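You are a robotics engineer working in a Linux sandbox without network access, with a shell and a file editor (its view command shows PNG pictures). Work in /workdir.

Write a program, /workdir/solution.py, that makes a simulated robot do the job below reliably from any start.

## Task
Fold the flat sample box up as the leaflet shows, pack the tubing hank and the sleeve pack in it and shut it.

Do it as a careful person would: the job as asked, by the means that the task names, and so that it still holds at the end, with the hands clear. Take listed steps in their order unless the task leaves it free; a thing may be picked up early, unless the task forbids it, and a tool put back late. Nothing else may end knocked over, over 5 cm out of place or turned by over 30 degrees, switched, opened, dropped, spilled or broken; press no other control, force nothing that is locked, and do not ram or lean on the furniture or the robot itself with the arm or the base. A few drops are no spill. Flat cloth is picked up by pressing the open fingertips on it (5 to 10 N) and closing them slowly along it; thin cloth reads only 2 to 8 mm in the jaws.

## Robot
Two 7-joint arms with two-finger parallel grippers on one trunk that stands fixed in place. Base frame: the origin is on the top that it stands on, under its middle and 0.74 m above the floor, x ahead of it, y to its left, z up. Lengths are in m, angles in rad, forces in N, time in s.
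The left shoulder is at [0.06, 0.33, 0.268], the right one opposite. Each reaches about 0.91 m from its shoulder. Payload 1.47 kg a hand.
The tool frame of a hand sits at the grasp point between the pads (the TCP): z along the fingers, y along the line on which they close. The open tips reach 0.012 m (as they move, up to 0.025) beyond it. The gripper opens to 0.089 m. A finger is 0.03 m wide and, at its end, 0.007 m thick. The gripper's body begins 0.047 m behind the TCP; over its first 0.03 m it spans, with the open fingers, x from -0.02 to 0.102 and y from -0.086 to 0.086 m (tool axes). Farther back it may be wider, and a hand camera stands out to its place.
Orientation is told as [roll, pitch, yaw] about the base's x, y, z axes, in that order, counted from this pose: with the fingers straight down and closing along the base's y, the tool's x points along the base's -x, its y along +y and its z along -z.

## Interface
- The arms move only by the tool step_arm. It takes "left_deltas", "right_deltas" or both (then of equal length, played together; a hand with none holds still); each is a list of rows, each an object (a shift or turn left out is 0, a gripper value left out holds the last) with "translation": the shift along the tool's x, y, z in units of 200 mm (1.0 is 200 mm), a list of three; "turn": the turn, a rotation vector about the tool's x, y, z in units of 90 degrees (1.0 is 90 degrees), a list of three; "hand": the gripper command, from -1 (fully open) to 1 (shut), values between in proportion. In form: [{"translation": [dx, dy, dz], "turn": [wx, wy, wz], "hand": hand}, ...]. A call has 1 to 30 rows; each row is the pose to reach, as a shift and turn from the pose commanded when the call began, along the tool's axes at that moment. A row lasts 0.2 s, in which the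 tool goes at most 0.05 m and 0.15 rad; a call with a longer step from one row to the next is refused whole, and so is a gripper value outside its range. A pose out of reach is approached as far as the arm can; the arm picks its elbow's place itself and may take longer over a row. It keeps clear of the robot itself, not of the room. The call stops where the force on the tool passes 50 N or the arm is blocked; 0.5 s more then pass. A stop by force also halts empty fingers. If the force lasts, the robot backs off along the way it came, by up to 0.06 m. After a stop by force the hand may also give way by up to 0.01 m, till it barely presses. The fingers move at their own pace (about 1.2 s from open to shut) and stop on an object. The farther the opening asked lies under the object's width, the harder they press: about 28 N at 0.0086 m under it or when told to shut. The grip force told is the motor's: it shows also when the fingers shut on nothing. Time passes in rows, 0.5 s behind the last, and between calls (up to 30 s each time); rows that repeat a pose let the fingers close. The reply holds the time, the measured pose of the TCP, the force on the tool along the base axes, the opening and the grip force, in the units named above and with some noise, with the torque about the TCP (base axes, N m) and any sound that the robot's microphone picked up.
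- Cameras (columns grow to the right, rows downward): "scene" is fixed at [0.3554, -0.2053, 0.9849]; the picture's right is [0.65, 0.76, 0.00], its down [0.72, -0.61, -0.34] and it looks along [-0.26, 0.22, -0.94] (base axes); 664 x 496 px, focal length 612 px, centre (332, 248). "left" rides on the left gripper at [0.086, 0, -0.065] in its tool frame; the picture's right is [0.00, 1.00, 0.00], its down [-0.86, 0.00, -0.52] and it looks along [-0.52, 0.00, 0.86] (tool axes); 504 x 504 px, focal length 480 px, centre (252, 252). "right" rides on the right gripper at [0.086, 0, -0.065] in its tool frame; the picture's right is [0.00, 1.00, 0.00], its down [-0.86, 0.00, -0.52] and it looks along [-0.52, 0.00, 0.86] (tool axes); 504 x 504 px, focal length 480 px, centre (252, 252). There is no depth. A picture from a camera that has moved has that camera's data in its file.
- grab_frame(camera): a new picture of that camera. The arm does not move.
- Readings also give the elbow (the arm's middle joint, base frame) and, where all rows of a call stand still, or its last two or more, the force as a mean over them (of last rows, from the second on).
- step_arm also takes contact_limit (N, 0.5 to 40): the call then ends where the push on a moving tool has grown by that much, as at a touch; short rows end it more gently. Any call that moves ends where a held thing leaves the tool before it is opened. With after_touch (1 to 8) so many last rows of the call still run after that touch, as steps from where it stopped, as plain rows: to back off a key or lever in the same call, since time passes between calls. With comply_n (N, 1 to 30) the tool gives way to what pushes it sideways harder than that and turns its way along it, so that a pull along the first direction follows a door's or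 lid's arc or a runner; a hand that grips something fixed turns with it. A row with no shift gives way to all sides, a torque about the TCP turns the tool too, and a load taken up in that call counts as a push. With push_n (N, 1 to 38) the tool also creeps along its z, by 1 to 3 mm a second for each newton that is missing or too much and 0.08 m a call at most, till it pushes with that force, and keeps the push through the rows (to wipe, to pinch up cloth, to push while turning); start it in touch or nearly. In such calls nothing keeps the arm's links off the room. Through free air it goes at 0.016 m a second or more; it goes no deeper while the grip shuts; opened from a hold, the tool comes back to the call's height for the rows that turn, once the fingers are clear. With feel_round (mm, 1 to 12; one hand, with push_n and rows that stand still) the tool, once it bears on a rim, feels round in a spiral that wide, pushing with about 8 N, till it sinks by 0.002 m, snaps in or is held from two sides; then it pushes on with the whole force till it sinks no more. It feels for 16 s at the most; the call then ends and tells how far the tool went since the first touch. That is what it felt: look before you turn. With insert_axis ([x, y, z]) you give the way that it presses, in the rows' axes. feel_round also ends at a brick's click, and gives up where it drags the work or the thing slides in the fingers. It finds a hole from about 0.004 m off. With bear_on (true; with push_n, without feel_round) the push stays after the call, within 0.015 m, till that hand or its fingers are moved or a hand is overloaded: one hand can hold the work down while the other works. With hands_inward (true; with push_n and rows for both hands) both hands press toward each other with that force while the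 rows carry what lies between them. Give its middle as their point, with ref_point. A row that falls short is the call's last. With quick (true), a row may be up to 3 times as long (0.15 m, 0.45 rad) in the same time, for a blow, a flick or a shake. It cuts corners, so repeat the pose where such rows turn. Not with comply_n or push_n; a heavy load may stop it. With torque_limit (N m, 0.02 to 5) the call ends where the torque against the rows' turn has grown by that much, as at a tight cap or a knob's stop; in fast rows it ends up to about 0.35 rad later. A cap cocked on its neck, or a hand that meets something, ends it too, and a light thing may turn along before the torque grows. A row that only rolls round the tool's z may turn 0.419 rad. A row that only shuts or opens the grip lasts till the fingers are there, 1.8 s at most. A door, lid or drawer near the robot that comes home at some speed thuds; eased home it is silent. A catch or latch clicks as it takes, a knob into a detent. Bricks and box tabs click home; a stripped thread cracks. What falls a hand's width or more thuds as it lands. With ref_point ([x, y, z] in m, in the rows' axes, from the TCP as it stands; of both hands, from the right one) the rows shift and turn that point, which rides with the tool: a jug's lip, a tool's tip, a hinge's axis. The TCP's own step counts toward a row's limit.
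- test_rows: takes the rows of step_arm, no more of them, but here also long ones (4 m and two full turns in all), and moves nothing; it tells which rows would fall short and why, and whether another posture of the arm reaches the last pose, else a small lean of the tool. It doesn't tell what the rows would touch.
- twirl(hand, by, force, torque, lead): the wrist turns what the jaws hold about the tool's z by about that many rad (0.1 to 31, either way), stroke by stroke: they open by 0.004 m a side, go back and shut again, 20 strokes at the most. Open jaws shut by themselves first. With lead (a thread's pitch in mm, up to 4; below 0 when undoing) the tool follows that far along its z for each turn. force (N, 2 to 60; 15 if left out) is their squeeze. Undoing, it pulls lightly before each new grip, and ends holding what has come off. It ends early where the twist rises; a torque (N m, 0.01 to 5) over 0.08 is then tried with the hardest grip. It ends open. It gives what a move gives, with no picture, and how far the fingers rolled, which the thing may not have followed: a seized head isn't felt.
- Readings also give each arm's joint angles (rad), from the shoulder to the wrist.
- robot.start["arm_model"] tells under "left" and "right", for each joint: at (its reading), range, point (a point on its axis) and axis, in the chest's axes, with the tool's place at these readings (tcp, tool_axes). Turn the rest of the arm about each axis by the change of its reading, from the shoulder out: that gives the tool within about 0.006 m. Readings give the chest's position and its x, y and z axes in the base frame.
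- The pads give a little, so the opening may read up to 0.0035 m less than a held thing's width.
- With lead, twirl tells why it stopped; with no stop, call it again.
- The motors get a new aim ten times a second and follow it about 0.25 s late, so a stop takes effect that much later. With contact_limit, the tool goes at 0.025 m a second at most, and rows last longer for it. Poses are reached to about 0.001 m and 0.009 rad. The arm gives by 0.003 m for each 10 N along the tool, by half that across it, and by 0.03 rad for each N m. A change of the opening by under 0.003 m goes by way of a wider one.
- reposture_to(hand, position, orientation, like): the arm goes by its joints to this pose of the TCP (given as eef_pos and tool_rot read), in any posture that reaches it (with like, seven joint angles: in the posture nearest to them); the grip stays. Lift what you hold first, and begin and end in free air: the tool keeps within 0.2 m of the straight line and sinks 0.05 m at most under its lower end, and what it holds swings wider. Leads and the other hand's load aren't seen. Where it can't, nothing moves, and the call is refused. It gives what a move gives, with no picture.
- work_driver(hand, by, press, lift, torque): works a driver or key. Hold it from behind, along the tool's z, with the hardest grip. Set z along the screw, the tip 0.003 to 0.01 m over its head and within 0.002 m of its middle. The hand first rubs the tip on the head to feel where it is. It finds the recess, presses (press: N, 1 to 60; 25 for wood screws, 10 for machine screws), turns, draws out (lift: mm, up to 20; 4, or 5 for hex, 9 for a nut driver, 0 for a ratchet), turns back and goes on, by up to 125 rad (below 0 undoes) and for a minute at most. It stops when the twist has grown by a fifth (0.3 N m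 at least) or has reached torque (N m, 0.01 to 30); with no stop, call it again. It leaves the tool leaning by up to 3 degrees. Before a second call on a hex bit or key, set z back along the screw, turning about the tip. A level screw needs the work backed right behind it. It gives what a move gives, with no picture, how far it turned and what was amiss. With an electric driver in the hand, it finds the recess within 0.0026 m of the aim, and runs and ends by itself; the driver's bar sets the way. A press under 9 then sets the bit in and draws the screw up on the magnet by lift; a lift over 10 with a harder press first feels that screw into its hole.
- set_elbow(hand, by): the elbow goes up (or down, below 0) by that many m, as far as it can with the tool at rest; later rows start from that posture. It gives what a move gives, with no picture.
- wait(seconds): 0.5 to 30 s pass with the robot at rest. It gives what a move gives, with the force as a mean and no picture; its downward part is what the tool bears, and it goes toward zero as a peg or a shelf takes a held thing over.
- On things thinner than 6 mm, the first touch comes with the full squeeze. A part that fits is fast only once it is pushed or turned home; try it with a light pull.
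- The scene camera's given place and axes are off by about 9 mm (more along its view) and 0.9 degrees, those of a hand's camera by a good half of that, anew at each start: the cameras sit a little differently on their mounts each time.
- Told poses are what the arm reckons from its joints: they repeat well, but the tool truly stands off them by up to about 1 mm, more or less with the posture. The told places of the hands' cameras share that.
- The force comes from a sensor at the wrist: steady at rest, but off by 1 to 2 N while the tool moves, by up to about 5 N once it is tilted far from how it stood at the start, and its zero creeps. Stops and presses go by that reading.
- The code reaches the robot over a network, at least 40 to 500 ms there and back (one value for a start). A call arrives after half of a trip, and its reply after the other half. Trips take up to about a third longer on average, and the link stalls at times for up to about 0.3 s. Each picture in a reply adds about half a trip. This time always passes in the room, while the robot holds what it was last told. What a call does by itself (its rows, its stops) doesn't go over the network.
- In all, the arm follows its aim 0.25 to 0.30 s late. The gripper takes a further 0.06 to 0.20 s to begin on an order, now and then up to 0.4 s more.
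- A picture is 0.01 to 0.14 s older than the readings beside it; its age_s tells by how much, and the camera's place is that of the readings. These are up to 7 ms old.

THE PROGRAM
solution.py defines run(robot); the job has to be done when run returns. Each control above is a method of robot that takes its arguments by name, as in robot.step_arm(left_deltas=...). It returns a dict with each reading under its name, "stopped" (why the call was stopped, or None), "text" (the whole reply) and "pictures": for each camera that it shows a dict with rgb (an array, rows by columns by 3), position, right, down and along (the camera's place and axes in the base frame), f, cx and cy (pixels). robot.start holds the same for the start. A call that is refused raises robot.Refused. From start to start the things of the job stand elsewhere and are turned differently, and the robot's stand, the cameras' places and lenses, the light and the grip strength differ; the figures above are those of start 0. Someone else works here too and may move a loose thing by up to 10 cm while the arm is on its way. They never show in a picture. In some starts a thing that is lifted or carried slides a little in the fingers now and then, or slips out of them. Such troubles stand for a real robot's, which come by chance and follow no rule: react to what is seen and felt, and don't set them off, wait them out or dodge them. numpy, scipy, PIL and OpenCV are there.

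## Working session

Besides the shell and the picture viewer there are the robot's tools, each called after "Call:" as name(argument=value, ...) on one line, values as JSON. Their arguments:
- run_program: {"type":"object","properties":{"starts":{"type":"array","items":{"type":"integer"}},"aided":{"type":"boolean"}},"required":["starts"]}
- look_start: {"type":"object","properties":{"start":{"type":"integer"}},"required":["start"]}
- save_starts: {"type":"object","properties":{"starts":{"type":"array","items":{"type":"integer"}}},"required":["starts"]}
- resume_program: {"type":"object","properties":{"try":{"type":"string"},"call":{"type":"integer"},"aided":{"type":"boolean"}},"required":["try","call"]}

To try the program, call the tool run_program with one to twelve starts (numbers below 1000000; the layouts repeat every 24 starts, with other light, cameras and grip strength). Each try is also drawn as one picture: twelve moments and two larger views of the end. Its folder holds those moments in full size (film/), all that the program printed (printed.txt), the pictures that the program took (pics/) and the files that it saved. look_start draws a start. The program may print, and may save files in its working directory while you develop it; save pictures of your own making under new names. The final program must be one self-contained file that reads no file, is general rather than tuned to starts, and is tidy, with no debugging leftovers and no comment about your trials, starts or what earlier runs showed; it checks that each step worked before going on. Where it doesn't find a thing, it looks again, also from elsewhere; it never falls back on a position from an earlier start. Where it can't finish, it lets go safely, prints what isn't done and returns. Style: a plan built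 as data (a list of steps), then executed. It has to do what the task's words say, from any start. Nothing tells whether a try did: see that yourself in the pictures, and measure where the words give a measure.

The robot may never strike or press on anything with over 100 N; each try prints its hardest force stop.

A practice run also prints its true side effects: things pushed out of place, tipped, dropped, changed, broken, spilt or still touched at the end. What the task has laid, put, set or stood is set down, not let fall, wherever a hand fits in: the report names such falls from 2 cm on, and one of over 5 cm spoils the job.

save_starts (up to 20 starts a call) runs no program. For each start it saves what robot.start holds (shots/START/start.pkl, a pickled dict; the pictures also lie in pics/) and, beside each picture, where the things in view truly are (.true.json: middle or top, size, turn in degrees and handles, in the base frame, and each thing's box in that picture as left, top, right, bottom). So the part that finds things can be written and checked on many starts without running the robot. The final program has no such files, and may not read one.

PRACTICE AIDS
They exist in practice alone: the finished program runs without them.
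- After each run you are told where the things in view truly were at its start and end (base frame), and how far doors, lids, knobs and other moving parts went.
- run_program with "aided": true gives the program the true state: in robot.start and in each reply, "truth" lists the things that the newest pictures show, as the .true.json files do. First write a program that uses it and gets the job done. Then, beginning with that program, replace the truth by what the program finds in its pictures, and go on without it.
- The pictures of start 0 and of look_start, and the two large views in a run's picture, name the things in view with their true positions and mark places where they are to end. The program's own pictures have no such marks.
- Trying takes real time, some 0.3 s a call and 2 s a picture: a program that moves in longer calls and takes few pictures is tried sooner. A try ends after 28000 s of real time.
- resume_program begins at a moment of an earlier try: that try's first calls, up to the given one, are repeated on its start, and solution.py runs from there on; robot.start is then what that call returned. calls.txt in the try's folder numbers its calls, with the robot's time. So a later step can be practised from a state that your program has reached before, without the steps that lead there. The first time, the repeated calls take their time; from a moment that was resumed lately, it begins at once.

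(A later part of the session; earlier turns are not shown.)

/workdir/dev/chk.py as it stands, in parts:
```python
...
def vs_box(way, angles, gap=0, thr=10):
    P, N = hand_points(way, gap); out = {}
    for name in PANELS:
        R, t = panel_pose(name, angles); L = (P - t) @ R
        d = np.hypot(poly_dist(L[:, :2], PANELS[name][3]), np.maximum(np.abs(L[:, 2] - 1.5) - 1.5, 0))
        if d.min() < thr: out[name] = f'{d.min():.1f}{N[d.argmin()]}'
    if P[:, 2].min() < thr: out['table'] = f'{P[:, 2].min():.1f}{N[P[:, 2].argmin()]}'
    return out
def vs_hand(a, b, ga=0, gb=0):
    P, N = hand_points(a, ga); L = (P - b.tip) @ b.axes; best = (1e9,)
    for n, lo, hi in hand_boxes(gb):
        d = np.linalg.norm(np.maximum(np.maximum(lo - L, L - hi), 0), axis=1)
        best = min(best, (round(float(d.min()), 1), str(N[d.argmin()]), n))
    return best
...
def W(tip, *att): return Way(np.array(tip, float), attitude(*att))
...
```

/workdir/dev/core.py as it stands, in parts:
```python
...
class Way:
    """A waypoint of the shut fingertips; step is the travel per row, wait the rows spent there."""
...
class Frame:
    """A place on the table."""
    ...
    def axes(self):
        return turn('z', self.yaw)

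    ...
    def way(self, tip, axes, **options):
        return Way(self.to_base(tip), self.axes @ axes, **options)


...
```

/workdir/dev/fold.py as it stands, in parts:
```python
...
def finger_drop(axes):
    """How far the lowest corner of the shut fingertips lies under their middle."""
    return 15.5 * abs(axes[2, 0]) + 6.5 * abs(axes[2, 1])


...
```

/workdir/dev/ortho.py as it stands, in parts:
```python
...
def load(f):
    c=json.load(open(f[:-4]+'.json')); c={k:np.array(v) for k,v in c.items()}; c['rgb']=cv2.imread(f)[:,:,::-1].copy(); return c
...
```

```bash
cd /workdir && for d in runs/066_*; do echo $d; grep -E "SEE|heard|stopped|reach|q\[1[0-9][0-9]" $d/log.txt | cut -c1-150; tail -2 $d/log.txt | cut -c1-200; done
```

```text
runs/066_start15
#14 33s | r [-59.5 -60.1 80.2] e[0.5 -0.1 0.2] F[-0.2 -0.6 0.6] g0.0 q[118 -56 -58 164 122 -47 -66]
#15 SEE BW=0 FW=0 IW=0 LBE=0 LFE=0 LID=0 LS=0 LW=0 RBE=0 RFE=22 RS=0 WT=0 box=([0.0, -1.0, 2.0], 0, 0)
#21 SEE BW=0 FW=0 IW=0 LBE=0 LFE=0 LID=0 LS=0 LW=0 RBE=0 RFE=24 RS=0 WT=0 box=([-0.0, 11.0, 2.0], 1, 0)
#23 53s | r [-26.7 19.9 13.6] e[-0.7 -0.1 -0.7] F[-0.2 -0.5 0. ] g0.0 q[156 -23 -102 147 142 -8 -5]
#24 54s | r [-25.5 20.5 9.5] e[0.5 0.5 2.2] F[-0.9 2.4 7.6] g0.0 q[159 -23 -104 147 142 -7 -4]
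#25 56s | r [-25.6 20.4 9.1] e[-0.1 -3.5 8.3] F[-8. -0.1 30.2] g0.0 q[159 -22 -104 147 142 -7 -3]
#31 70s | r [-25.8 20.2 9.2] e[-0.3 -2. 4.3] F[-5.1 -0.6 16.5] g0.0 q[159 -23 -104 147 142 -7 -4]
#32 75s | l [80.4 20. 29. ] e[8.8 0. 8.8] F[1.1 0. 0.3] g0.0 stopped in row 26 (right hand): the force on the tool passed its limit at 50 N (the readi
#31 70s | r [-25.8 20.2 9.2] e[-0.3 -2. 4.3] F[-5.1 -0.6 16.5] g0.0 q[159 -23 -104 147 142 -7 -4]
#32 75s | l [80.4 20. 29. ] e[8.8 0. 8.8] F[1.1 0. 0.3] g0.0 stopped in row 26 (right hand): the force on the tool passed its limit at 50 N (the readings are from after the stop); the commanded pose i
runs/066_start3
#15 SEE BW=0 FW=0 IW=0 LBE=0 LFE=0 LID=0 LS=0 LW=0 RBE=0 RFE=23 RS=0 WT=0 box=([0.0, 0.0, 2.0], 0, 0)
#21 SEE BW=0 FW=0 IW=0 LBE=0 LFE=0 LID=0 LS=0 LW=0 RBE=0 RFE=24 RS=0 WT=0 box=([-2.0, 11.0, 2.0], 1, 0)
#35 SEE BW=0 FW=0 IW=0 LBE=1 LFE=0 LID=0 LS=0 LW=0 RBE=-32 RFE=-32 RS=86 WT=-1 box=([-1.0, 0.0, 2.0], -1, 0)
#40 SEE BW=0 FW=0 IW=0 LBE=1 LFE=0 LID=0 LS=0 LW=0 RBE=90 RFE=90 RS=74 WT=-1 box=([1.0, -0.0, 2.0], 0, 0)
#43 SEE BW=0 FW=0 IW=0 LBE=1 LFE=0 LID=0 LS=0 LW=0 RBE=90 RFE=90 RS=87 WT=-1 box=([1.0, -0.0, 2.0], 0, 0)
#58 SEE BW=0 FW=0 IW=0 LBE=-32 LFE=-32 LID=0 LS=86 RBE=90 RFE=90 RS=87 RW=0 WT=-1 box=([1.0, -0.0, 2.0], 0, 0)
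#63 SEE BW=0 FW=0 IW=0 LBE=90 LFE=89 LID=0 LS=73 RBE=90 RFE=90 RS=86 RW=0 WT=-1 box=([-1.0, 0.0, 2.0], 0, 0)
#66 SEE BW=0 FW=0 IW=0 LBE=90 LFE=89 LID=0 LS=86 RBE=90 RFE=90 RS=86 RW=0 WT=-1 box=([-1.0, 0.0, 2.0], 0, 0)
#84 SEE BW=0 FW=41 IW=3 LBE=90 LFE=89 LID=0 LS=86 RBE=89 RFE=90 RS=86 RW=0 WT=50 box=([1.0, -1.0, 1.0], 0, 0)
#87 232s | r [-9.6 -53.2 22.5] e[0.4 0.3 5.3] F[0.4 0.1 -0.2] g27.5 stopped in row 7 (right hand): the held thing left the tool; the commanded pose is
#89 234s | r [-8.2 -54. 19.1] e[1.8 2.5 13.6] F[-0.4 -0.3 2. ] g27.2 stopped in row 4 (right hand): the held thing left the tool; the commanded pose i
#90 236s | l [15.1 28.7 10.1] e[-3.7 1.3 9.6] F[0.8 1. 4.8] g0.0 | r [-8.5 -55.1 18.6] e[1.5 1.4 13.1] F[-0.1 1.1 2.2] g26.5 stopped in row 4 (right h
#92 SEE BW=0 FW=88 IW=58 LBE=89 LFE=89 LID=0 LS=90 RBE=89 RFE=89 RS=90 RW=0 WT=98 box=([-1.0, -2.0, 1.0], 0, 0)
#98 SEE BW=0 FW=89 IW=100 LBE=89 LFE=90 LID=0 LS=88 RBE=89 RFE=90 RS=88 RW=0 WT=79 box=([-1.0, -2.0, 1.0], 0, 0)
#100 256s | r [-9.1 -60.9 42.7] e[0.9 -1.9 6.7] F[-3.9 3.5 16.4] g0.0 heard: click, click
#105 SEE BW=0 FW=89 IW=97 LBE=89 LFE=90 LID=0 LS=88 LW=0 RBE=89 RFE=90 RS=88 WT=82 box=([0.0, 0.0, 2.0], 0, 0)
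#112 SEE BW=0 FLAP=0 FW=89 IW=97 LBE=89 LFE=90 LID=0 LS=88 RBE=89 RFE=90 RS=88 WT=82 box=([0.0, 0.0, 2.0], 0, 0)
#128 SEE BW=0 FLAP=0 IW=97 LBE=89 LID=0 LS=88 LW=90 RBE=89 RFE=90 RS=88 RW=0 WT=82 box=([1.0, 0.0, 2.0], 0, 0)
#147 SEE BW=0 FLAP=93 IW=97 LBE=89 LID=0 LS=88 LW=90 RBE=89 RFE=90 RS=88 RW=0 WT=82 box=([1.0, -1.0, 2.0], 0, 0)
#164 SEE BW=0 FLAP=93 IW=97 LBE=89 LFE=90 LID=0 LS=88 LW=90 RBE=89 RS=88 RW=87 WT=82 box=([1.0, -1.0, 2.0], 0, 0)
#176 SEE BW=34 FLAP=86 FW=89 IW=97 LFE=90 LID=13 LS=88 RBE=89 RFE=90 RS=88 RW=87 WT=82 box=([0.0, 1.0, 2.0], 0, 0)
#180 SEE BW=11 FLAP=89 FW=89 IW=97 LBE=89 LFE=90 LS=88 RBE=89 RFE=90 RS=88 RW=87 WT=82 box=([0.0, 1.0, 1.0], 0, 0)
#182 SEE BW=8 FW=89 IW=97 LBE=89 LFE=90 LID=-1 LS=88 RBE=89 RFE=90 RS=88 RW=87 WT=82 box=([0.0, 1.0, 2.0], 0, 0)
#186 SEE BW=7 FLAP=93 FW=89 IW=97 LBE=89 LFE=90 LID=-2 LS=88 LW=90 RBE=89 RFE=90 RS=88 RW=87 WT=82 box=([0.0, 1.0, 2.0], 0, 0)
#184 450s | r [18.6 -8.3 75.1] e[-0.8 -0.3 0.1] F[-0.2 0.1 -0. ] g0.0
#186 SEE BW=7 FLAP=93 FW=89 IW=97 LBE=89 LFE=90 LID=-2 LS=88 LW=90 RBE=89 RFE=90 RS=88 RW=87 WT=82 box=([0.0, 1.0, 2.0], 0, 0)
runs/066_start9
#15 SEE BW=0 FW=0 IW=0 LBE=0 LFE=0 LID=0 LS=0 LW=0 RBE=0 RFE=22 RS=0 WT=0 box=([1.0, -1.0, 2.0], 0, 0)
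#21 SEE BW=0 FW=0 IW=0 LBE=0 LFE=0 LID=0 LS=0 LW=0 RBE=0 RFE=24 RS=0 WT=0 box=([1.0, 11.0, 2.0], 1, 0)
#36 SEE BW=0 FW=0 IW=0 LBE=1 LFE=0 LID=0 LS=0 LW=0 RBE=-31 RFE=-31 RS=85 WT=-1 box=([0.0, 0.0, 2.0], 0, 0)
#41 SEE BW=0 FW=0 IW=0 LBE=1 LFE=0 LID=0 LS=0 LW=0 RBE=89 RFE=90 RS=75 WT=-1 box=([-0.0, -1.0, 2.0], 0, 0)
#44 SEE BW=0 FW=0 IW=0 LBE=1 LFE=0 LID=0 LS=0 LW=0 RBE=89 RFE=90 RS=86 WT=-1 box=([-0.0, -1.0, 2.0], 0, 0)
#60 SEE BW=0 FW=0 IW=0 LBE=-32 LFE=-32 LID=0 LS=85 RBE=89 RFE=89 RS=86 RW=0 WT=-1 box=([1.0, -0.0, 2.0], 0, 0)
#65 SEE BW=0 FW=0 IW=0 LBE=90 LFE=90 LID=0 LS=74 RBE=89 RFE=89 RS=86 RW=0 WT=-1 box=([-1.0, 1.0, 2.0], 0, 0)
#68 SEE BW=0 FW=0 IW=0 LBE=90 LFE=90 LID=0 LS=86 RBE=89 RFE=89 RS=86 RW=0 WT=-1 box=([-1.0, 1.0, 2.0], 0, 0)
#87 SEE BW=0 FW=40 IW=3 LBE=90 LFE=90 LID=0 LS=86 RBE=89 RFE=89 RS=86 RW=0 WT=49 box=([-0.0, -1.0, 1.0], 0, 0)
#90 215s | r [-10.5 -54.5 25.8] e[-0.5 -1.1 8.5] F[-1.9 0.9 3.8] g26.8 stopped in row 5 (right hand): the held thing left the tool; the commanded pose
#91 216s | l [16.2 29.8 9.9] e[-3.2 1.4 10.1] F[1. 1.4 4.4] g0.0 | r [-9.5 -54.2 21.3] e[0.5 -0.7 4.1] F[-0.5 0.6 1.4] g27.2 stopped in row 3 (right h
#92 217s | l [16.7 29.9 9.4] e[-2.7 1.5 9.5] F[1.4 1.7 5.1] g0.0 | r [-9.1 -54.6 20.9] e[0.9 -1.2 3.6] F[-0.6 1.2 1.9] g26.8 stopped in row 2 (right h
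#94 219s | r [-10.1 -55.6 18.2] e[-0.1 0.9 12.7] F[-1.6 -1.3 1.4] g26.8 stopped in row 3 (right hand): the held thing left the tool; the commanded pos
#95 221s | l [16.7 29.9 9.8] e[-2.6 1.5 9.9] F[0.6 1. 5.5] g0.0 | r [-9. -56.1 16.1] e[1. 0.4 10.6] F[0.6 0.3 0.1] g26.4 stopped in row 8 (right hand)
#96 222s | l [16.8 29.7 9.9] e[-2.6 1.3 10. ] F[1. 1.4 6. ] g0.0 | r [-9.4 -56.2 10.4] e[0.6 0.3 4.9] F[0.2 0.1 -0.9] g26.4 stopped in row 3 (right ha
#98 SEE BW=1 FW=90 IW=54 LBE=90 LFE=90 LID=0 LS=91 RBE=89 RFE=90 RS=91 RW=0 WT=99 box=([-2.0, -5.0, 1.0], 0, 0)
#104 SEE BW=1 FW=52 IW=39 LBE=90 LFE=88 LID=-1 LS=86 RBE=89 RFE=88 RS=86 RW=0 WT=57 box=([-2.0, -6.0, 1.0], 0, 0)
#111 SEE BW=0 FW=51 IW=39 LBE=90 LFE=88 LID=-1 LS=86 LW=0 RBE=89 RFE=88 RS=86 WT=58 box=([0.0, 0.0, 2.0], 0, 0)
#118 SEE BW=0 FLAP=0 FW=28 IW=19 LBE=89 LFE=80 LS=86 RBE=89 RFE=80 RS=86 RW=0 WT=56 box=([3.0, 38.0, 2.0], 0, 0)
#127 279s | l [-131.2 171.5 2.8] e[-0.6 -0.5 0.3] F[-0.1 -0.5 0.8] g0.0 q[123 -69 -79 180 -79 69 -72]
#128 282s | l [-124.1 171.5 -0.1] e[-2.5 -0.5 0.9] F[-4.6 0.4 4.6] g0.0 q[122 -69 -81 179 -80 69 -74]
#129 283s | l [-123.5 171.4 0. ] e[-7.3 0.3 0.2] F[-13.2 0.7 6.3] g0.0 q[121 -69 -81 179 -80 68 -76]
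#130 284s | l [-123.4 171.4 0.1] e[-8.5 0.6 -0.5] F[-15.4 -0.3 2.8] g0.0 q[121 -69 -81 179 -79 68 -76]
#131 288s | l [-110.2 171.9 26. ] e[-6.4 1.1 2.1] F[-13.9 3.3 11.9] g0.0 q[117 -74 -72 178 -71 74 -80]
#135 300s | l [-123.9 171.8 69.9] e[-0.2 -0.2 -0.1] F[0.5 -0. 0.1] g0.0 q[120 -80 -57 177 -56 82 -78]
#136 SEE BW=0 FLAP=0 FW=28 LBE=89 LFE=80 LID=0 LS=86 LW=89 RBE=89 RFE=80 RS=86 RW=0 box=([0.0, 0.0, 2.0], 0, 0)
#139 305s | l [-123.7 172. 149.7] e[-0. 0. -0.3] F[0. -0.4 -0.2] g0.0 q[127 -83 -40 167 -40 93 -77]
#153 SEE BW=0 FLAP=92 FW=28 LBE=89 LFE=80 LID=0 LS=86 LW=89 RBE=89 RFE=80 RS=86 RW=0 box=([0.0, 0.0, 2.0], 0, 0)
#171 SEE BW=0 FLAP=92 FW=28 LBE=89 LFE=80 LID=0 LS=86 LW=89 RBE=89 RFE=80 RS=86 RW=84 box=([0.0, 0.0, 2.0], 0, 0)
#183 SEE BW=33 FLAP=86 FW=28 IW=19 LFE=80 LID=14 LS=86 RBE=89 RFE=80 RS=86 RW=84 WT=56 box=([0.0, 1.0, 2.0], 1, 0)
#187 SEE BW=10 FLAP=90 FW=28 IW=19 LBE=89 LFE=80 LS=86 RBE=89 RFE=80 RS=86 RW=84 WT=56 box=([0.0, 1.0, 1.0], 1, 0)
#189 SEE BW=7 FW=28 IW=19 LBE=89 LFE=80 LID=-1 LS=86 RBE=89 RFE=80 RS=86 RW=84 WT=56 box=([0.0, 1.0, 1.0], 1, 0)
#193 SEE BW=7 FLAP=92 FW=28 IW=19 LBE=89 LFE=80 LID=-2 LS=86 LW=89 RBE=89 RFE=80 RS=86 RW=84 WT=56 box=([0.0, 1.0, 2.0], 1, 0)
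#191 417s | r [20.9 -7. 75.3] e[-0. 0.3 0.3] F[-0.4 0.2 0.6] g0.0
#193 SEE BW=7 FLAP=92 FW=28 IW=19 LBE=89 LFE=80 LID=-2 LS=86 LW=89 RBE=89 RFE=80 RS=86 RW=84 WT=56 box=([0.0, 1.0, 2.0], 1, 0)
```

```bash
cd /workdir
sed -n '1,40p' runs/066_start15/log.txt | cut -c1-130 | sed -n '1,4p;13,14p;22,40p'; echo; sed -n '85,104p' runs/066_start9/log.txt | cut -c1-200; ls runs/066_start15/film
```

```text
#1 4s | l [226.7 -118.7 129.5] e[0. 0. 0.] F[0.1 0.3 0.3] g88.7 q[23 -25 16 153 9 51 32]
#2 7s | r [-91.5 -152.5 129.6] e[0. 0. 0.] F[0. -0.2 -0.3] g88.7 q[23 -32 6 159 4 53 26]
#3 10s | r [80.6 -36.4 75.7] e[0.6 -1.4 0.7] F[0.6 1. -0.7] g0.0 | l [120.2 -135.6 75. ] e[0.2 -0.6 0. ] F[0.4 0.2 0.1] g0.0
#4 11s | r [102.2 -35.5 10.9] e[0.2 -0.5 0.1] F[0.5 1.5 -0.8] g0.0
#13 30s | r [102.1 -36.2 20. ] e[0. -0.4 -0. ] F[-0.1 -0.1 0.1] g0.0
#14 33s | r [-59.5 -60.1 80.2] e[0.5 -0.1 0.2] F[-0.2 -0.6 0.6] g0.0 q[118 -56 -58 164 122 -47 -66]
#22 48s | l [139.8 -40.6 79.8] e[-0.2 -0.6 -0.2] F[0.2 0. -0.3] g0.0
#23 53s | r [-26.7 19.9 13.6] e[-0.7 -0.1 -0.7] F[-0.2 -0.5 0. ] g0.0 q[156 -23 -102 147 142 -8 -5]
#24 54s | r [-25.5 20.5 9.5] e[0.5 0.5 2.2] F[-0.9 2.4 7.6] g0.0 q[159 -23 -104 147 142 -7 -4]
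#25 56s | r [-25.6 20.4 9.1] e[-0.1 -3.5 8.3] F[-8. -0.1 30.2] g0.0 q[159 -22 -104 147 142 -7 -3]
#26 59s | l [143.7 20.1 2.8] e[-0.5 0.1 0.3] F[-0. -0. -0.3] g0.0
#27 62s | l [136.4 19.4 -0.3] e[1.2 -0.6 0.7] F[4.1 -0.9 1.8] g0.0
#28 63s | l [136. 19.4 0.2] e[6.2 2.2 -1. ] F[12.7 0.2 2.2] g0.0
#29 64s | l [136. 19.3 0.2] e[7.5 2.7 -1.3] F[14.3 1.5 3.3] g0.0
#30 68s | l [118.3 19.3 32.6] e[4.3 2.6 0.8] F[12.1 6.2 10.7] g0.0
#31 70s | r [-25.8 20.2 9.2] e[-0.3 -2. 4.3] F[-5.1 -0.6 16.5] g0.0 q[159 -23 -104 147 142 -7 -4]
#32 75s | l [80.4 20. 29. ] e[8.8 0. 8.8] F[1.1 0. 0.3] g0.0 stopped in row 26 (right hand): the force on the tool passed its limi

#85 201s | r [-0.1 -101.9 29.9] e[-0.8 -6.1 3.1] F[-1.6 -7.4 5.3] g0.0
#86 205s | r [-1.1 -141. 58.9] e[-1.1 -0.3 -1.1] F[0.1 -0.1 -0.1] g0.0
#87 SEE BW=0 FW=40 IW=3 LBE=90 LFE=90 LID=0 LS=86 RBE=89 RFE=89 RS=86 RW=0 WT=49 box=([-0.0, -1.0, 1.0], 0, 0)
#88 211s | r [-10.1 -58.7 38.6] e[-0.1 -1.2 0.1] F[-0.2 -1.3 0.2] g33.2
#89 213s | r [-9.9 -54.2 29.8] e[0.1 -2. 1.8] F[-0.9 -1.3 5.7] g33.6
#90 215s | r [-10.5 -54.5 25.8] e[-0.5 -1.1 8.5] F[-1.9 0.9 3.8] g26.8 stopped in row 5 (right hand): the held thing left the tool; the commanded pose is now the measured one
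#91 216s | l [16.2 29.8 9.9] e[-3.2 1.4 10.1] F[1. 1.4 4.4] g0.0 | r [-9.5 -54.2 21.3] e[0.5 -0.7 4.1] F[-0.5 0.6 1.4] g27.2 stopped in row 3 (right hand): the held thing left the tool; the commanded 
#92 217s | l [16.7 29.9 9.4] e[-2.7 1.5 9.5] F[1.4 1.7 5.1] g0.0 | r [-9.1 -54.6 20.9] e[0.9 -1.2 3.6] F[-0.6 1.2 1.9] g26.8 stopped in row 2 (right hand): the held thing left the tool; the commanded 
#93 218s | l [16.5 29.7 9. ] e[-2.8 1.3 9.1] F[2.4 7.8 36.1] g0.0 | r [-9. -54.8 20.1] e[1. -1.4 2.9] F[-0.4 0.4 7.2] g26.0
#94 219s | r [-10.1 -55.6 18.2] e[-0.1 0.9 12.7] F[-1.6 -1.3 1.4] g26.8 stopped in row 3 (right hand): the held thing left the tool; the commanded pose is now the measured one
#95 221s | l [16.7 29.9 9.8] e[-2.6 1.5 9.9] F[0.6 1. 5.5] g0.0 | r [-9. -56.1 16.1] e[1. 0.4 10.6] F[0.6 0.3 0.1] g26.4 stopped in row 8 (right hand): the held thing left the tool; the commanded pose
#96 222s | l [16.8 29.7 9.9] e[-2.6 1.3 10. ] F[1. 1.4 6. ] g0.0 | r [-9.4 -56.2 10.4] e[0.6 0.3 4.9] F[0.2 0.1 -0.9] g26.4 stopped in row 3 (right hand): the held thing left the tool; the commanded p
#97 223s | l [16.8 29.6 9.1] e[-2.5 1.2 9.3] F[0.6 7.2 37.4] g0.0 | r [-9.1 -57.2 8.1] e[0.9 -0.7 2.6] F[0. 1.4 3.9] g25.2
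#98 SEE BW=1 FW=90 IW=54 LBE=90 LFE=90 LID=0 LS=91 RBE=89 RFE=90 RS=91 RW=0 WT=99 box=([-2.0, -5.0, 1.0], 0, 0)
#99 225s | r [-9.2 -59.1 8.3] e[0.8 0.4 2.8] F[-1.6 3.7 6.8] g22.8
#100 226s | r [-9. -59.6 8.3] e[1. -0.1 2.8] F[-1.4 2.9 6.4] g22.4
#101 228s | r [-8.7 -60.5 8.2] e[1.3 -1. 2.7] F[0. 0.9 5.1] g20.4
#102 230s | r [-8.9 -60.1 8.3] e[1.1 -0.6 2.8] F[0.4 0.7 1. ] g40.0
#103 232s | r [-9.6 -62.1 60.6] e[0.4 -0.1 0.6] F[0.1 0. 0. ] g39.6
#104 SEE BW=1 FW=52 IW=39 LBE=90 LFE=88 LID=-1 LS=86 RBE=89 RFE=88 RS=86 RW=0 WT=57 box=([-2.0, -6.0, 1.0], 0, 0)
00_0s.png
01_7s.png
02_13s.png
03_26s.png
04_33s.png
05_38s.png
06_44s.png
07_53s.png
08_59s.png
09_69s.png
10_75s.png
11_75s.png
```

View /workdir/runs/066_start15/film.png

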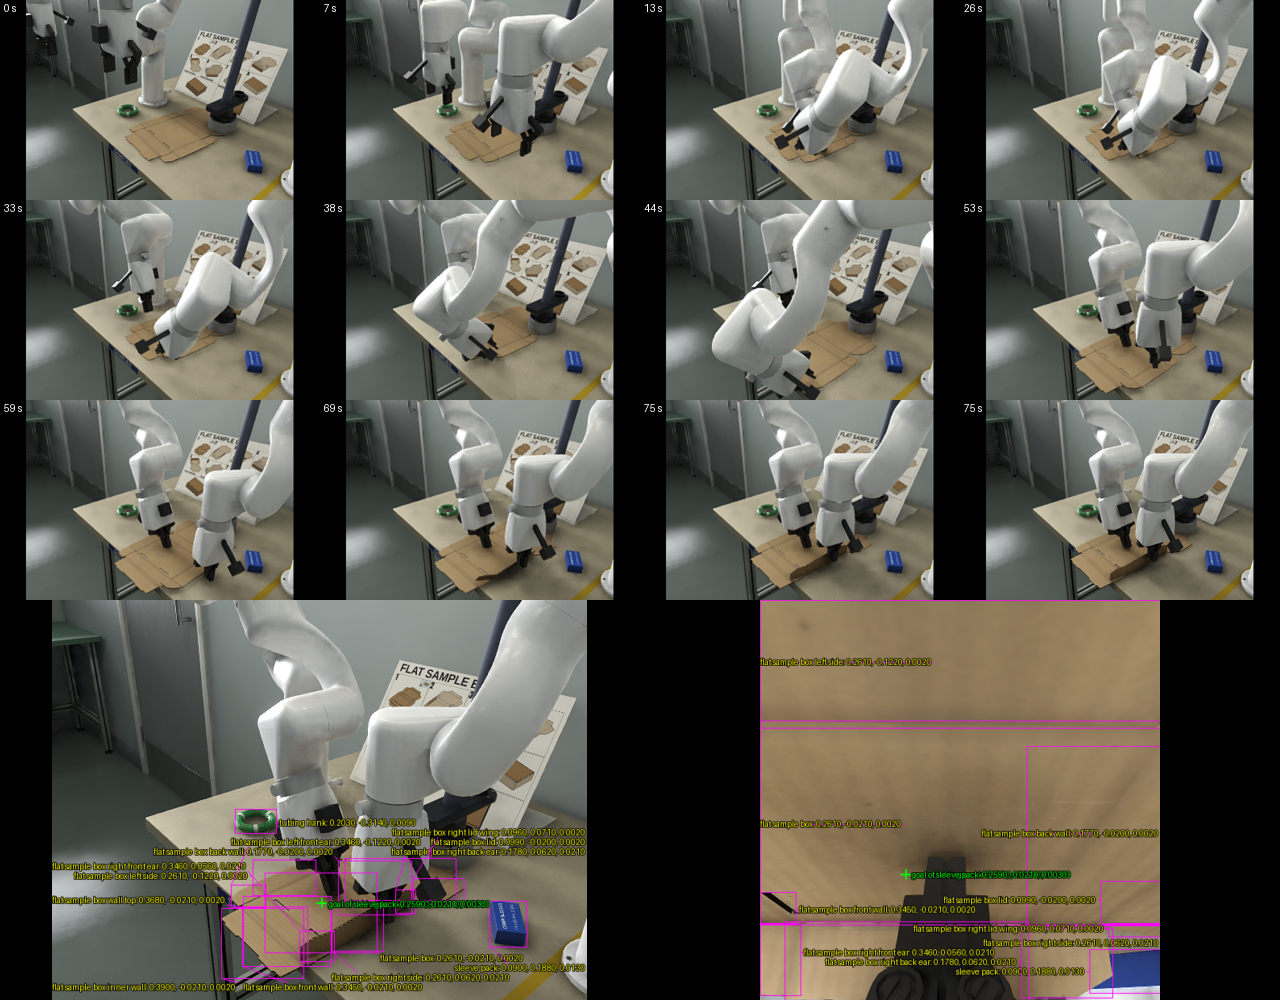

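```bash
cd /workdir && sed -n '92,100p' runs/066_start3/log.txt | cut -c1-110; cat > tmp/h1.py <<'E'
exec(open('/workdir/dev/chk.py').read()); exec(open('/workdir/dev/fold.py').read().split('class Job')[0])
A=attitude
def sing(h,B,w):
    x=B.way(w.tip,w.axes); wr=x.tip-271*x.axes[:,2]; S=np.array([60,330*(1 if h=='left' else -1),268.])
    f=wr-(S+[0,0,297]); f/=np.linalg.norm(f)
    return round(math.degrees(math.acos(f@x.axes[:,2]))), round(np.linalg.norm(wr-S)), round(np.hypot(*wr[:2]))
if __name__=='__main__':
  for x0 in (229,274):
    B=Frame(x0,0,90); print('x0',x0)
    push=W([81.5-28+19,20,10],-15); ear=W([81.5-17,60.7-28,5.5],0); earf=W([81.5-17,-60.7+28,5.5],0)
    for xy,lean,to,cam in (((-26,20),28,180,180),((-26,20),30,205,205),((-26,20),32,215,215),((-30,20),30,220,200),((-35,20),28,225,200),((-35,20),22,205,195),((-45,20),15,200,190),((-50,20),10,200,190)):
        R=A(cam,lean,to); w=Way(np.array([*xy,3+finger_drop(R)]),R)
        print(xy,lean,to,cam,sing('right',B,w),[vs_hand(w,p)[0] for p in (push,ear,earf)],vs_box(w,{'right side':86,'left side':0},thr=8).keys()-{'floor','table'}, vs_box(w,{'left side':87,'left front ear':90,'left back ear':90},thr=12).items()-vs_box(w,{},thr=12).items())
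    ang={'right side':87,'left side':87,'right front ear':90,'left front ear':90,'right back ear':90,'left back ear':90}
    others=[(W([-10,-52,17],0),31),(W([-10,-53,3],0),33),(W([-10,-59,40],0),0),(W([0,-84,30],-75),0),(W([0,-103.2+15-19,30],-75),0)]
    for xy,lean,to,cam in (((15,30),30,45,40),((15,30),30,0,0),((15,35),25,0,20),((15,35),20,0,40),((15,40),15,0,60),((10,42),12,45,90),((10,42),15,90,90),((0,45),20,90,90),((10,45),10,90,90),((10,50),0,90,90)):
        R=A(cam,lean,to); w=Way(np.array([*xy,3+finger_drop(R)]),R)
        print(xy,lean,to,cam,sing('left',B,w),[vs_hand(w,p,0,g)[0] for p,g in others],{k:v for k,v in vs_box(w,ang,thr=12).items() if k not in('floor','table')})
E
python3 tmp/h1.py
```

```text
#92 SEE BW=0 FW=88 IW=58 LBE=89 LFE=89 LID=0 LS=90 RBE=89 RFE=89 RS=90 RW=0 WT=98 box=([-1.0, -2.0, 1.0], 0, 0
#93 241s | r [-9.3 -58.2 6.4] e[0.7 1.3 0.9] F[0.6 4.6 4.9] g20.5
#94 243s | r [-9.5 -63.1 6.6] e[0.5 -3.6 1.1] F[1.4 0.3 3.1] g9.2
#95 245s | r [-9.6 -63.1 6.5] e[0.4 -3.6 1. ] F[1.3 -4.1 0.8] g9.2
#96 248s | r [-9.7 -63.1 6.6] e[0.3 -3.6 1.1] F[0.5 0.2 0.2] g40.5
#97 250s | r [-9.4 -61.8 60.1] e[0.6 0.2 0.1] F[-0. -0.2 -0. ] g40.5
#98 SEE BW=0 FW=89 IW=100 LBE=89 LFE=90 LID=0 LS=88 RBE=89 RFE=90 RS=88 RW=0 WT=79 box=([-1.0, -2.0, 1.0], 0, 
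#99 253s | r [-10. -59.6 46.8] e[-0. -0.6 -0.2] F[0.2 0. 0. ] g0.0
#100 256s | r [-9.1 -60.9 42.7] e[0.9 -1.9 6.7] F[-3.9 3.5 16.4] g0.0 heard: click, click
x0 229
(-26, 20) 28 180 180 (22, 232, 259) [33.0, 28.2, 31.0] set() set()
(-26, 20) 30 205 205 (42, 275, 305) [31.8, 26.1, 26.4] set() {('left side', '12.0knuckle')}
(-26, 20) 32 215 215 (50, 298, 325) [32.3, 26.6, 19.8] set() {('left side', '10.9knuckle')}
(-30, 20) 30 220 200 (52, 308, 325) [33.2, 27.6, 18.4] set() {('left front ear', '11.0knuckle')}
(-35, 20) 28 225 200 (53, 315, 324) [32.3, 26.7, 17.0] set() {('left front ear', '9.9knuckle')}
(-35, 20) 22 205 195 (39, 279, 282) [26.5, 21.1, 20.9] set() set()
(-45, 20) 15 200 190 (37, 279, 258) [24.1, 18.8, 21.7] set() {('left side', '11.5pad')}
(-50, 20) 10 200 190 (40, 288, 244) [19.6, 14.3, 21.3] set() {('left side', '9.6pad')}
(15, 30) 30 45 40 (19, 225, 151) [17.4, 18.4, 27.5, 45.1, 66.3] {'right back ear': '6.3pad'}
(15, 30) 30 0 0 (21, 228, 250) [6.1, 6.0, 14.0, 11.6, 34.8] {'right back ear': '11.7knuckle'}
(15, 35) 25 0 20 (21, 241, 233) [0.0, 0.0, 2.4, 12.2, 31.9] {}
(15, 35) 20 0 40 (25, 260, 222) [0.0, 0.0, 0.0, 17.9, 34.8] {'right side': '7.5knuckle', 'right back ear': '11.3pad'}
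(15, 40) 15 0 60 (30, 277, 207) [0.0, 0.0, 0.0, 14.3, 37.5] {'back wall': '7.9pad', 'right side': '8.1knuckle', 'right back ear': '9.4pad'}
(10, 42) 12 45 90 (35, 293, 155) [0.0, 0.0, 5.5, 24.4, 47.3] {'back wall': '6.7pad'}
(10, 42) 15 90 90 (47, 325, 117) [1.6, 11.9, 17.9, 36.5, 59.0] {'back wall': '7.0pad'}
(0, 45) 20 90 90 (49, 332, 91) [13.7, 23.1, 30.7, 48.2, 71.1] {'back wall': '4.4pad'}
(10, 45) 10 90 90 (47, 329, 137) [0.0, 5.2, 11.2, 30.4, 53.2] {'back wall': '3.7pad'}
(10, 50) 0 90 90 (50, 341, 179) [0.0, 0.0, 0.0, 14.8, 38.0] {'back wall': '0.0pad'}
x0 274
(-26, 20) 28 180 180 (28, 263, 297) [33.0, 28.2, 31.0] set() set()
(-26, 20) 30 205 205 (47, 311, 345) [31.8, 26.1, 26.4] set() {('left side', '12.0knuckle')}
(-26, 20) 32 215 215 (54, 334, 366) [32.3, 26.6, 19.8] set() {('left side', '10.9knuckle')}
(-30, 20) 30 220 200 (56, 343, 366) [33.2, 27.6, 18.4] set() {('left front ear', '11.0knuckle')}
(-35, 20) 28 225 200 (58, 351, 366) [32.3, 26.7, 17.0] set() {('left front ear', '9.9knuckle')}
(-35, 20) 22 205 195 (44, 312, 323) [26.5, 21.1, 20.9] set() set()
(-45, 20) 15 200 190 (42, 309, 299) [24.1, 18.8, 21.7] set() {('left side', '11.5pad')}
(-50, 20) 10 200 190 (43, 316, 286) [19.6, 14.3, 21.3] set() {('left side', '9.6pad')}
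(15, 30) 30 45 40 (14, 237, 185) [17.4, 18.4, 27.5, 45.1, 66.3] {'right back ear': '6.3pad'}
(15, 30) 30 0 0 (27, 258, 287) [6.1, 6.0, 14.0, 11.6, 34.8] {'right back ear': '11.7knuckle'}
(15, 35) 25 0 20 (27, 269, 272) [0.0, 0.0, 2.4, 12.2, 31.9] {}
(15, 35) 20 0 40 (30, 285, 262) [0.0, 0.0, 0.0, 17.9, 34.8] {'right side': '7.5knuckle', 'right back ear': '11.3pad'}
(15, 40) 15 0 60 (34, 300, 249) [0.0, 0.0, 0.0, 14.3, 37.5] {'back wall': '7.9pad', 'right side': '8.1knuckle', 'right back ear': '9.4pad'}
(10, 42) 12 45 90 (35, 310, 199) [0.0, 0.0, 5.5, 24.4, 47.3] {'back wall': '6.7pad'}
(10, 42) 15 90 90 (46, 336, 162) [1.6, 11.9, 17.9, 36.5, 59.0] {'back wall': '7.0pad'}
(0, 45) 20 90 90 (47, 339, 136) [13.7, 23.1, 30.7, 48.2, 71.1] {'back wall': '4.4pad'}
(10, 45) 10 90 90 (47, 342, 182) [0.0, 5.2, 11.2, 30.4, 53.2] {'back wall': '3.7pad'}
(10, 50) 0 90 90 (51, 360, 224) [0.0, 0.0, 0.0, 14.8, 38.0] {'back wall': '0.0pad'}
```

```bash
cd /workdir && cat > tmp/h2.py <<'E'
exec(open('/workdir/tmp/h1.py').read().split("if __name__")[0])
ang={'right side':87,'left side':87,'right front ear':90,'left front ear':90,'right back ear':90,'left back ear':90}
import itertools
for rc in (0,180):
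  others=[(W([-10,-52,17],rc),31),(W([-10,-53,3],rc),33),(W([0,-84,30],-75),0)]
  res=[]
  for xy,lean,to,dc in itertools.product(((0,35),(15,35),(25,30),(35,25),(-15,35)),(14,20,27,34),(-15,0,15,75,90,105),(0,)):
    R=A(to+dc,lean,to); w=Way(np.array([*xy,3+finger_drop(R)]),R)
    s=[sing('left',Frame(x0,0,90),w) for x0 in (240,285)]
    if min(x[0] for x in s)<27 or s[0][2]<120: continue
    c=min(vs_hand(w,p,0,g)[0] for p,g in others)
    if c<8: continue
    b={k:v for k,v in vs_box(w,ang,thr=7).items() if k not in('floor','table','back wall')}
    if not b: res.append((c,xy,lean,to,s))
  print(rc); [print(r) for r in sorted(res,reverse=True)[:8]]
E
python3 tmp/h2.py
```

```text
0
180
```

```bash
cd /workdir && cat > tmp/h2.py <<'E'
exec(open('/workdir/tmp/h1.py').read().split("if __name__")[0])
ang={'right side':87,'left side':87,'right front ear':90,'left front ear':90,'right back ear':90,'left back ear':90}
import itertools
for rc in (0,180):
  others=[(W([-10,-52,17],rc),31)]
  res=[]
  for xy,lean,to,dc in itertools.product(((0,40),(15,35),(30,30),(-15,40)),(16,22,30,38),(-10,10,65,80,95),(0,)):
    R=A(to+dc,lean,to); w=Way(np.array([*xy,3+finger_drop(R)]),R)
    s=[sing('left',Frame(x0,0,90),w) for x0 in (240,285)]
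    if min(x[0] for x in s)<24 or s[0][2]<95: continue
    c=min(vs_hand(w,p,0,g)[0] for p,g in others)
    if c<4: continue
    b={k:v for k,v in vs_box(w,ang,thr=5).items() if k not in('floor','table','back wall')}
    res.append((c,xy,lean,to,s,b))
  print(rc); [print(r) for r in sorted(res,reverse=True,key=lambda r:r[0])[:9]]
E
python3 tmp/h2.py
```

```text
0
(43.2, (30, 30), 38, 65, [(37, 233, 116), (31, 237, 144)], {'right back ear': '0.0pad'})
(41.5, (15, 35), 38, 65, [(38, 248, 101), (33, 251, 131)], {'right back ear': '3.1pad'})
(27.3, (30, 30), 30, 65, [(32, 245, 123), (28, 254, 158)], {'right back ear': '1.2pad'})
(25.9, (15, 35), 30, 65, [(34, 260, 109), (30, 267, 146)], {'right back ear': '4.9pad'})
(24.2, (0, 40), 30, 65, [(36, 274, 96), (31, 281, 135)], {})
(12.3, (-15, 40), 22, 95, [(52, 356, 102), (50, 364, 146)], {})
(12.0, (0, 40), 22, 80, [(44, 315, 102), (41, 324, 146)], {})
(11.9, (0, 40), 22, 95, [(51, 341, 99), (49, 349, 144)], {})
(11.2, (30, 30), 22, 65, [(32, 264, 139), (30, 277, 179)], {'right back ear': '4.6pad'})
180
(43.2, (30, 30), 38, 65, [(37, 233, 116), (31, 237, 144)], {'right back ear': '0.0pad'})
(41.5, (15, 35), 38, 65, [(38, 248, 101), (33, 251, 131)], {'right back ear': '3.1pad'})
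(27.3, (30, 30), 30, 65, [(32, 245, 123), (28, 254, 158)], {'right back ear': '1.2pad'})
(25.9, (15, 35), 30, 65, [(34, 260, 109), (30, 267, 146)], {'right back ear': '4.9pad'})
(24.2, (0, 40), 30, 65, [(36, 274, 96), (31, 281, 135)], {})
(12.3, (-15, 40), 22, 95, [(52, 356, 102), (50, 364, 146)], {})
(12.0, (0, 40), 22, 80, [(44, 315, 102), (41, 324, 146)], {})
(11.9, (0, 40), 22, 95, [(51, 341, 99), (49, 349, 144)], {})
(11.2, (30, 30), 22, 65, [(32, 264, 139), (30, 277, 179)], {'right back ear': '4.6pad'})
```

```bash
cd /workdir && cat > tmp/lay.py <<'E'
import json,glob,numpy as np
L={}
for s in range(24):
    T={}
    for f in glob.glob(f'shots/{s}/**/*.true.json',recursive=True):
        d=json.load(open(f)); d=d if isinstance(d,list) else d.get('things',d)
        for t in d: T[t['name']]=t
    L[s]=T
if __name__=='__main__':
  for s,T in L.items():
    def p(n):
        if n not in T: return '-'
        t=T[n]; c=np.array(t['centre'])*1000
        return f"({c[0]:.0f},{c[1]:.0f},{t['yaw']:.0f}) d{np.hypot(c[0]-60,abs(c[1])-330):.0f}"
    oth=[(n[:9],(np.array(t.get('centre',t.get('top',[0,0])))[:2]*1000).round().astype(int).tolist()) for n,t in T.items() if not n.startswith(('flat sample','tubing','sleeve pack')) and 'centre' in t and abs(t['centre'][1])<.43 and t['centre'][0]>-.05]
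    print(s,'box',p('flat sample box').split(' d')[0],'hank',p('tubing hank'),'pack',p('sleeve pack'),oth)
  print(L[3]['tubing hank'],L[3]['sleeve pack'])
E
python3 tmp/lay.py
```

```text
0 box (168,-45,58) hank (191,-287,-128) d138 pack (202,204,30) d190 []
1 box (186,-116,96) hank (215,-300,-102) d158 pack (295,160,-26) d290 []
2 box (204,-60,64) hank (226,-322,129) d166 pack (1,148,129) d191 []
3 box (197,-48,94) hank (203,-279,-18) d152 pack (32,187,43) d146 []
4 box (165,-39,110) hank (261,-258,168) d214 pack (207,204,-92) d194 []
5 box (159,-19,99) hank (196,-301,-92) d139 pack (106,161,65) d175 []
6 box (165,-48,106) hank (252,-227,100) d218 pack (113,159,-71) d179 []
7 box (161,-41,82) hank (185,-273,-148) d137 pack (218,220,33) d193 []
8 box (216,-59,74) hank (186,-371,162) d133 pack (223,150,-159) d243 []
9 box (197,-16,103) hank (152,-256,91) d118 pack (151,253,-135) d119 []
10 box (175,-83,82) hank (257,-316,44) d197 pack (23,104,-99) d229 []
11 box (189,-40,76) hank (216,-278,152) d164 pack (108,175,106) d162 []
12 box (132,-105,96) hank (223,-302,38) d165 pack (119,106,82) d232 []
13 box (250,-114,101) hank (220,-376,-145) d166 pack (188,91,-36) d271 []
14 box (179,-103,92) hank (257,-326,61) d197 pack (141,218,-170) d138 []
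15 box (168,-83,84) hank (203,-314,-82) d144 pack (90,188,-140) d145 []
16 box (220,-92,75) hank (225,-339,159) d165 pack (143,97,112) d247 []
17 box (126,90,-87) hank (228,330,-44) d168 pack (39,-151,166) d180 [('leaflet', [514, 70])]
18 box (150,52,-95) hank (245,287,144) d190 pack (313,-115,-118) d332 [('leaflet', [509, 149])]
19 box (158,-88,74) hank (196,-346,57) d137 pack (162,245,-126) d133 []
20 box (262,-65,73) hank (229,-285,44) d175 pack (313,204,161) d283 []
21 box (256,-103,107) hank (223,-319,74) d163 pack (254,94,-131) d306 []
22 box (197,-75,112) hank (193,-325,28) d133 pack (93,141,-77) d192 []
23 box (197,-23,109) hank (205,-285,-137) d152 pack (238,175,49) d236 []
{'name': 'tubing hank', 'centre': [0.203, -0.279, 0.009], 'size': [0.084, 0.084, 0.017], 'yaw': -18.0, 'tilt': 0, 'foot_top_z': [0.0, 0.017]} {'name': 'sleeve pack', 'centre': [0.032, 0.187, 0.013], 'size': [0.07, 0.04, 0.025], 'yaw': 43.0, 'tilt': 0, 'foot_top_z': [0.0, 0.025]}
```

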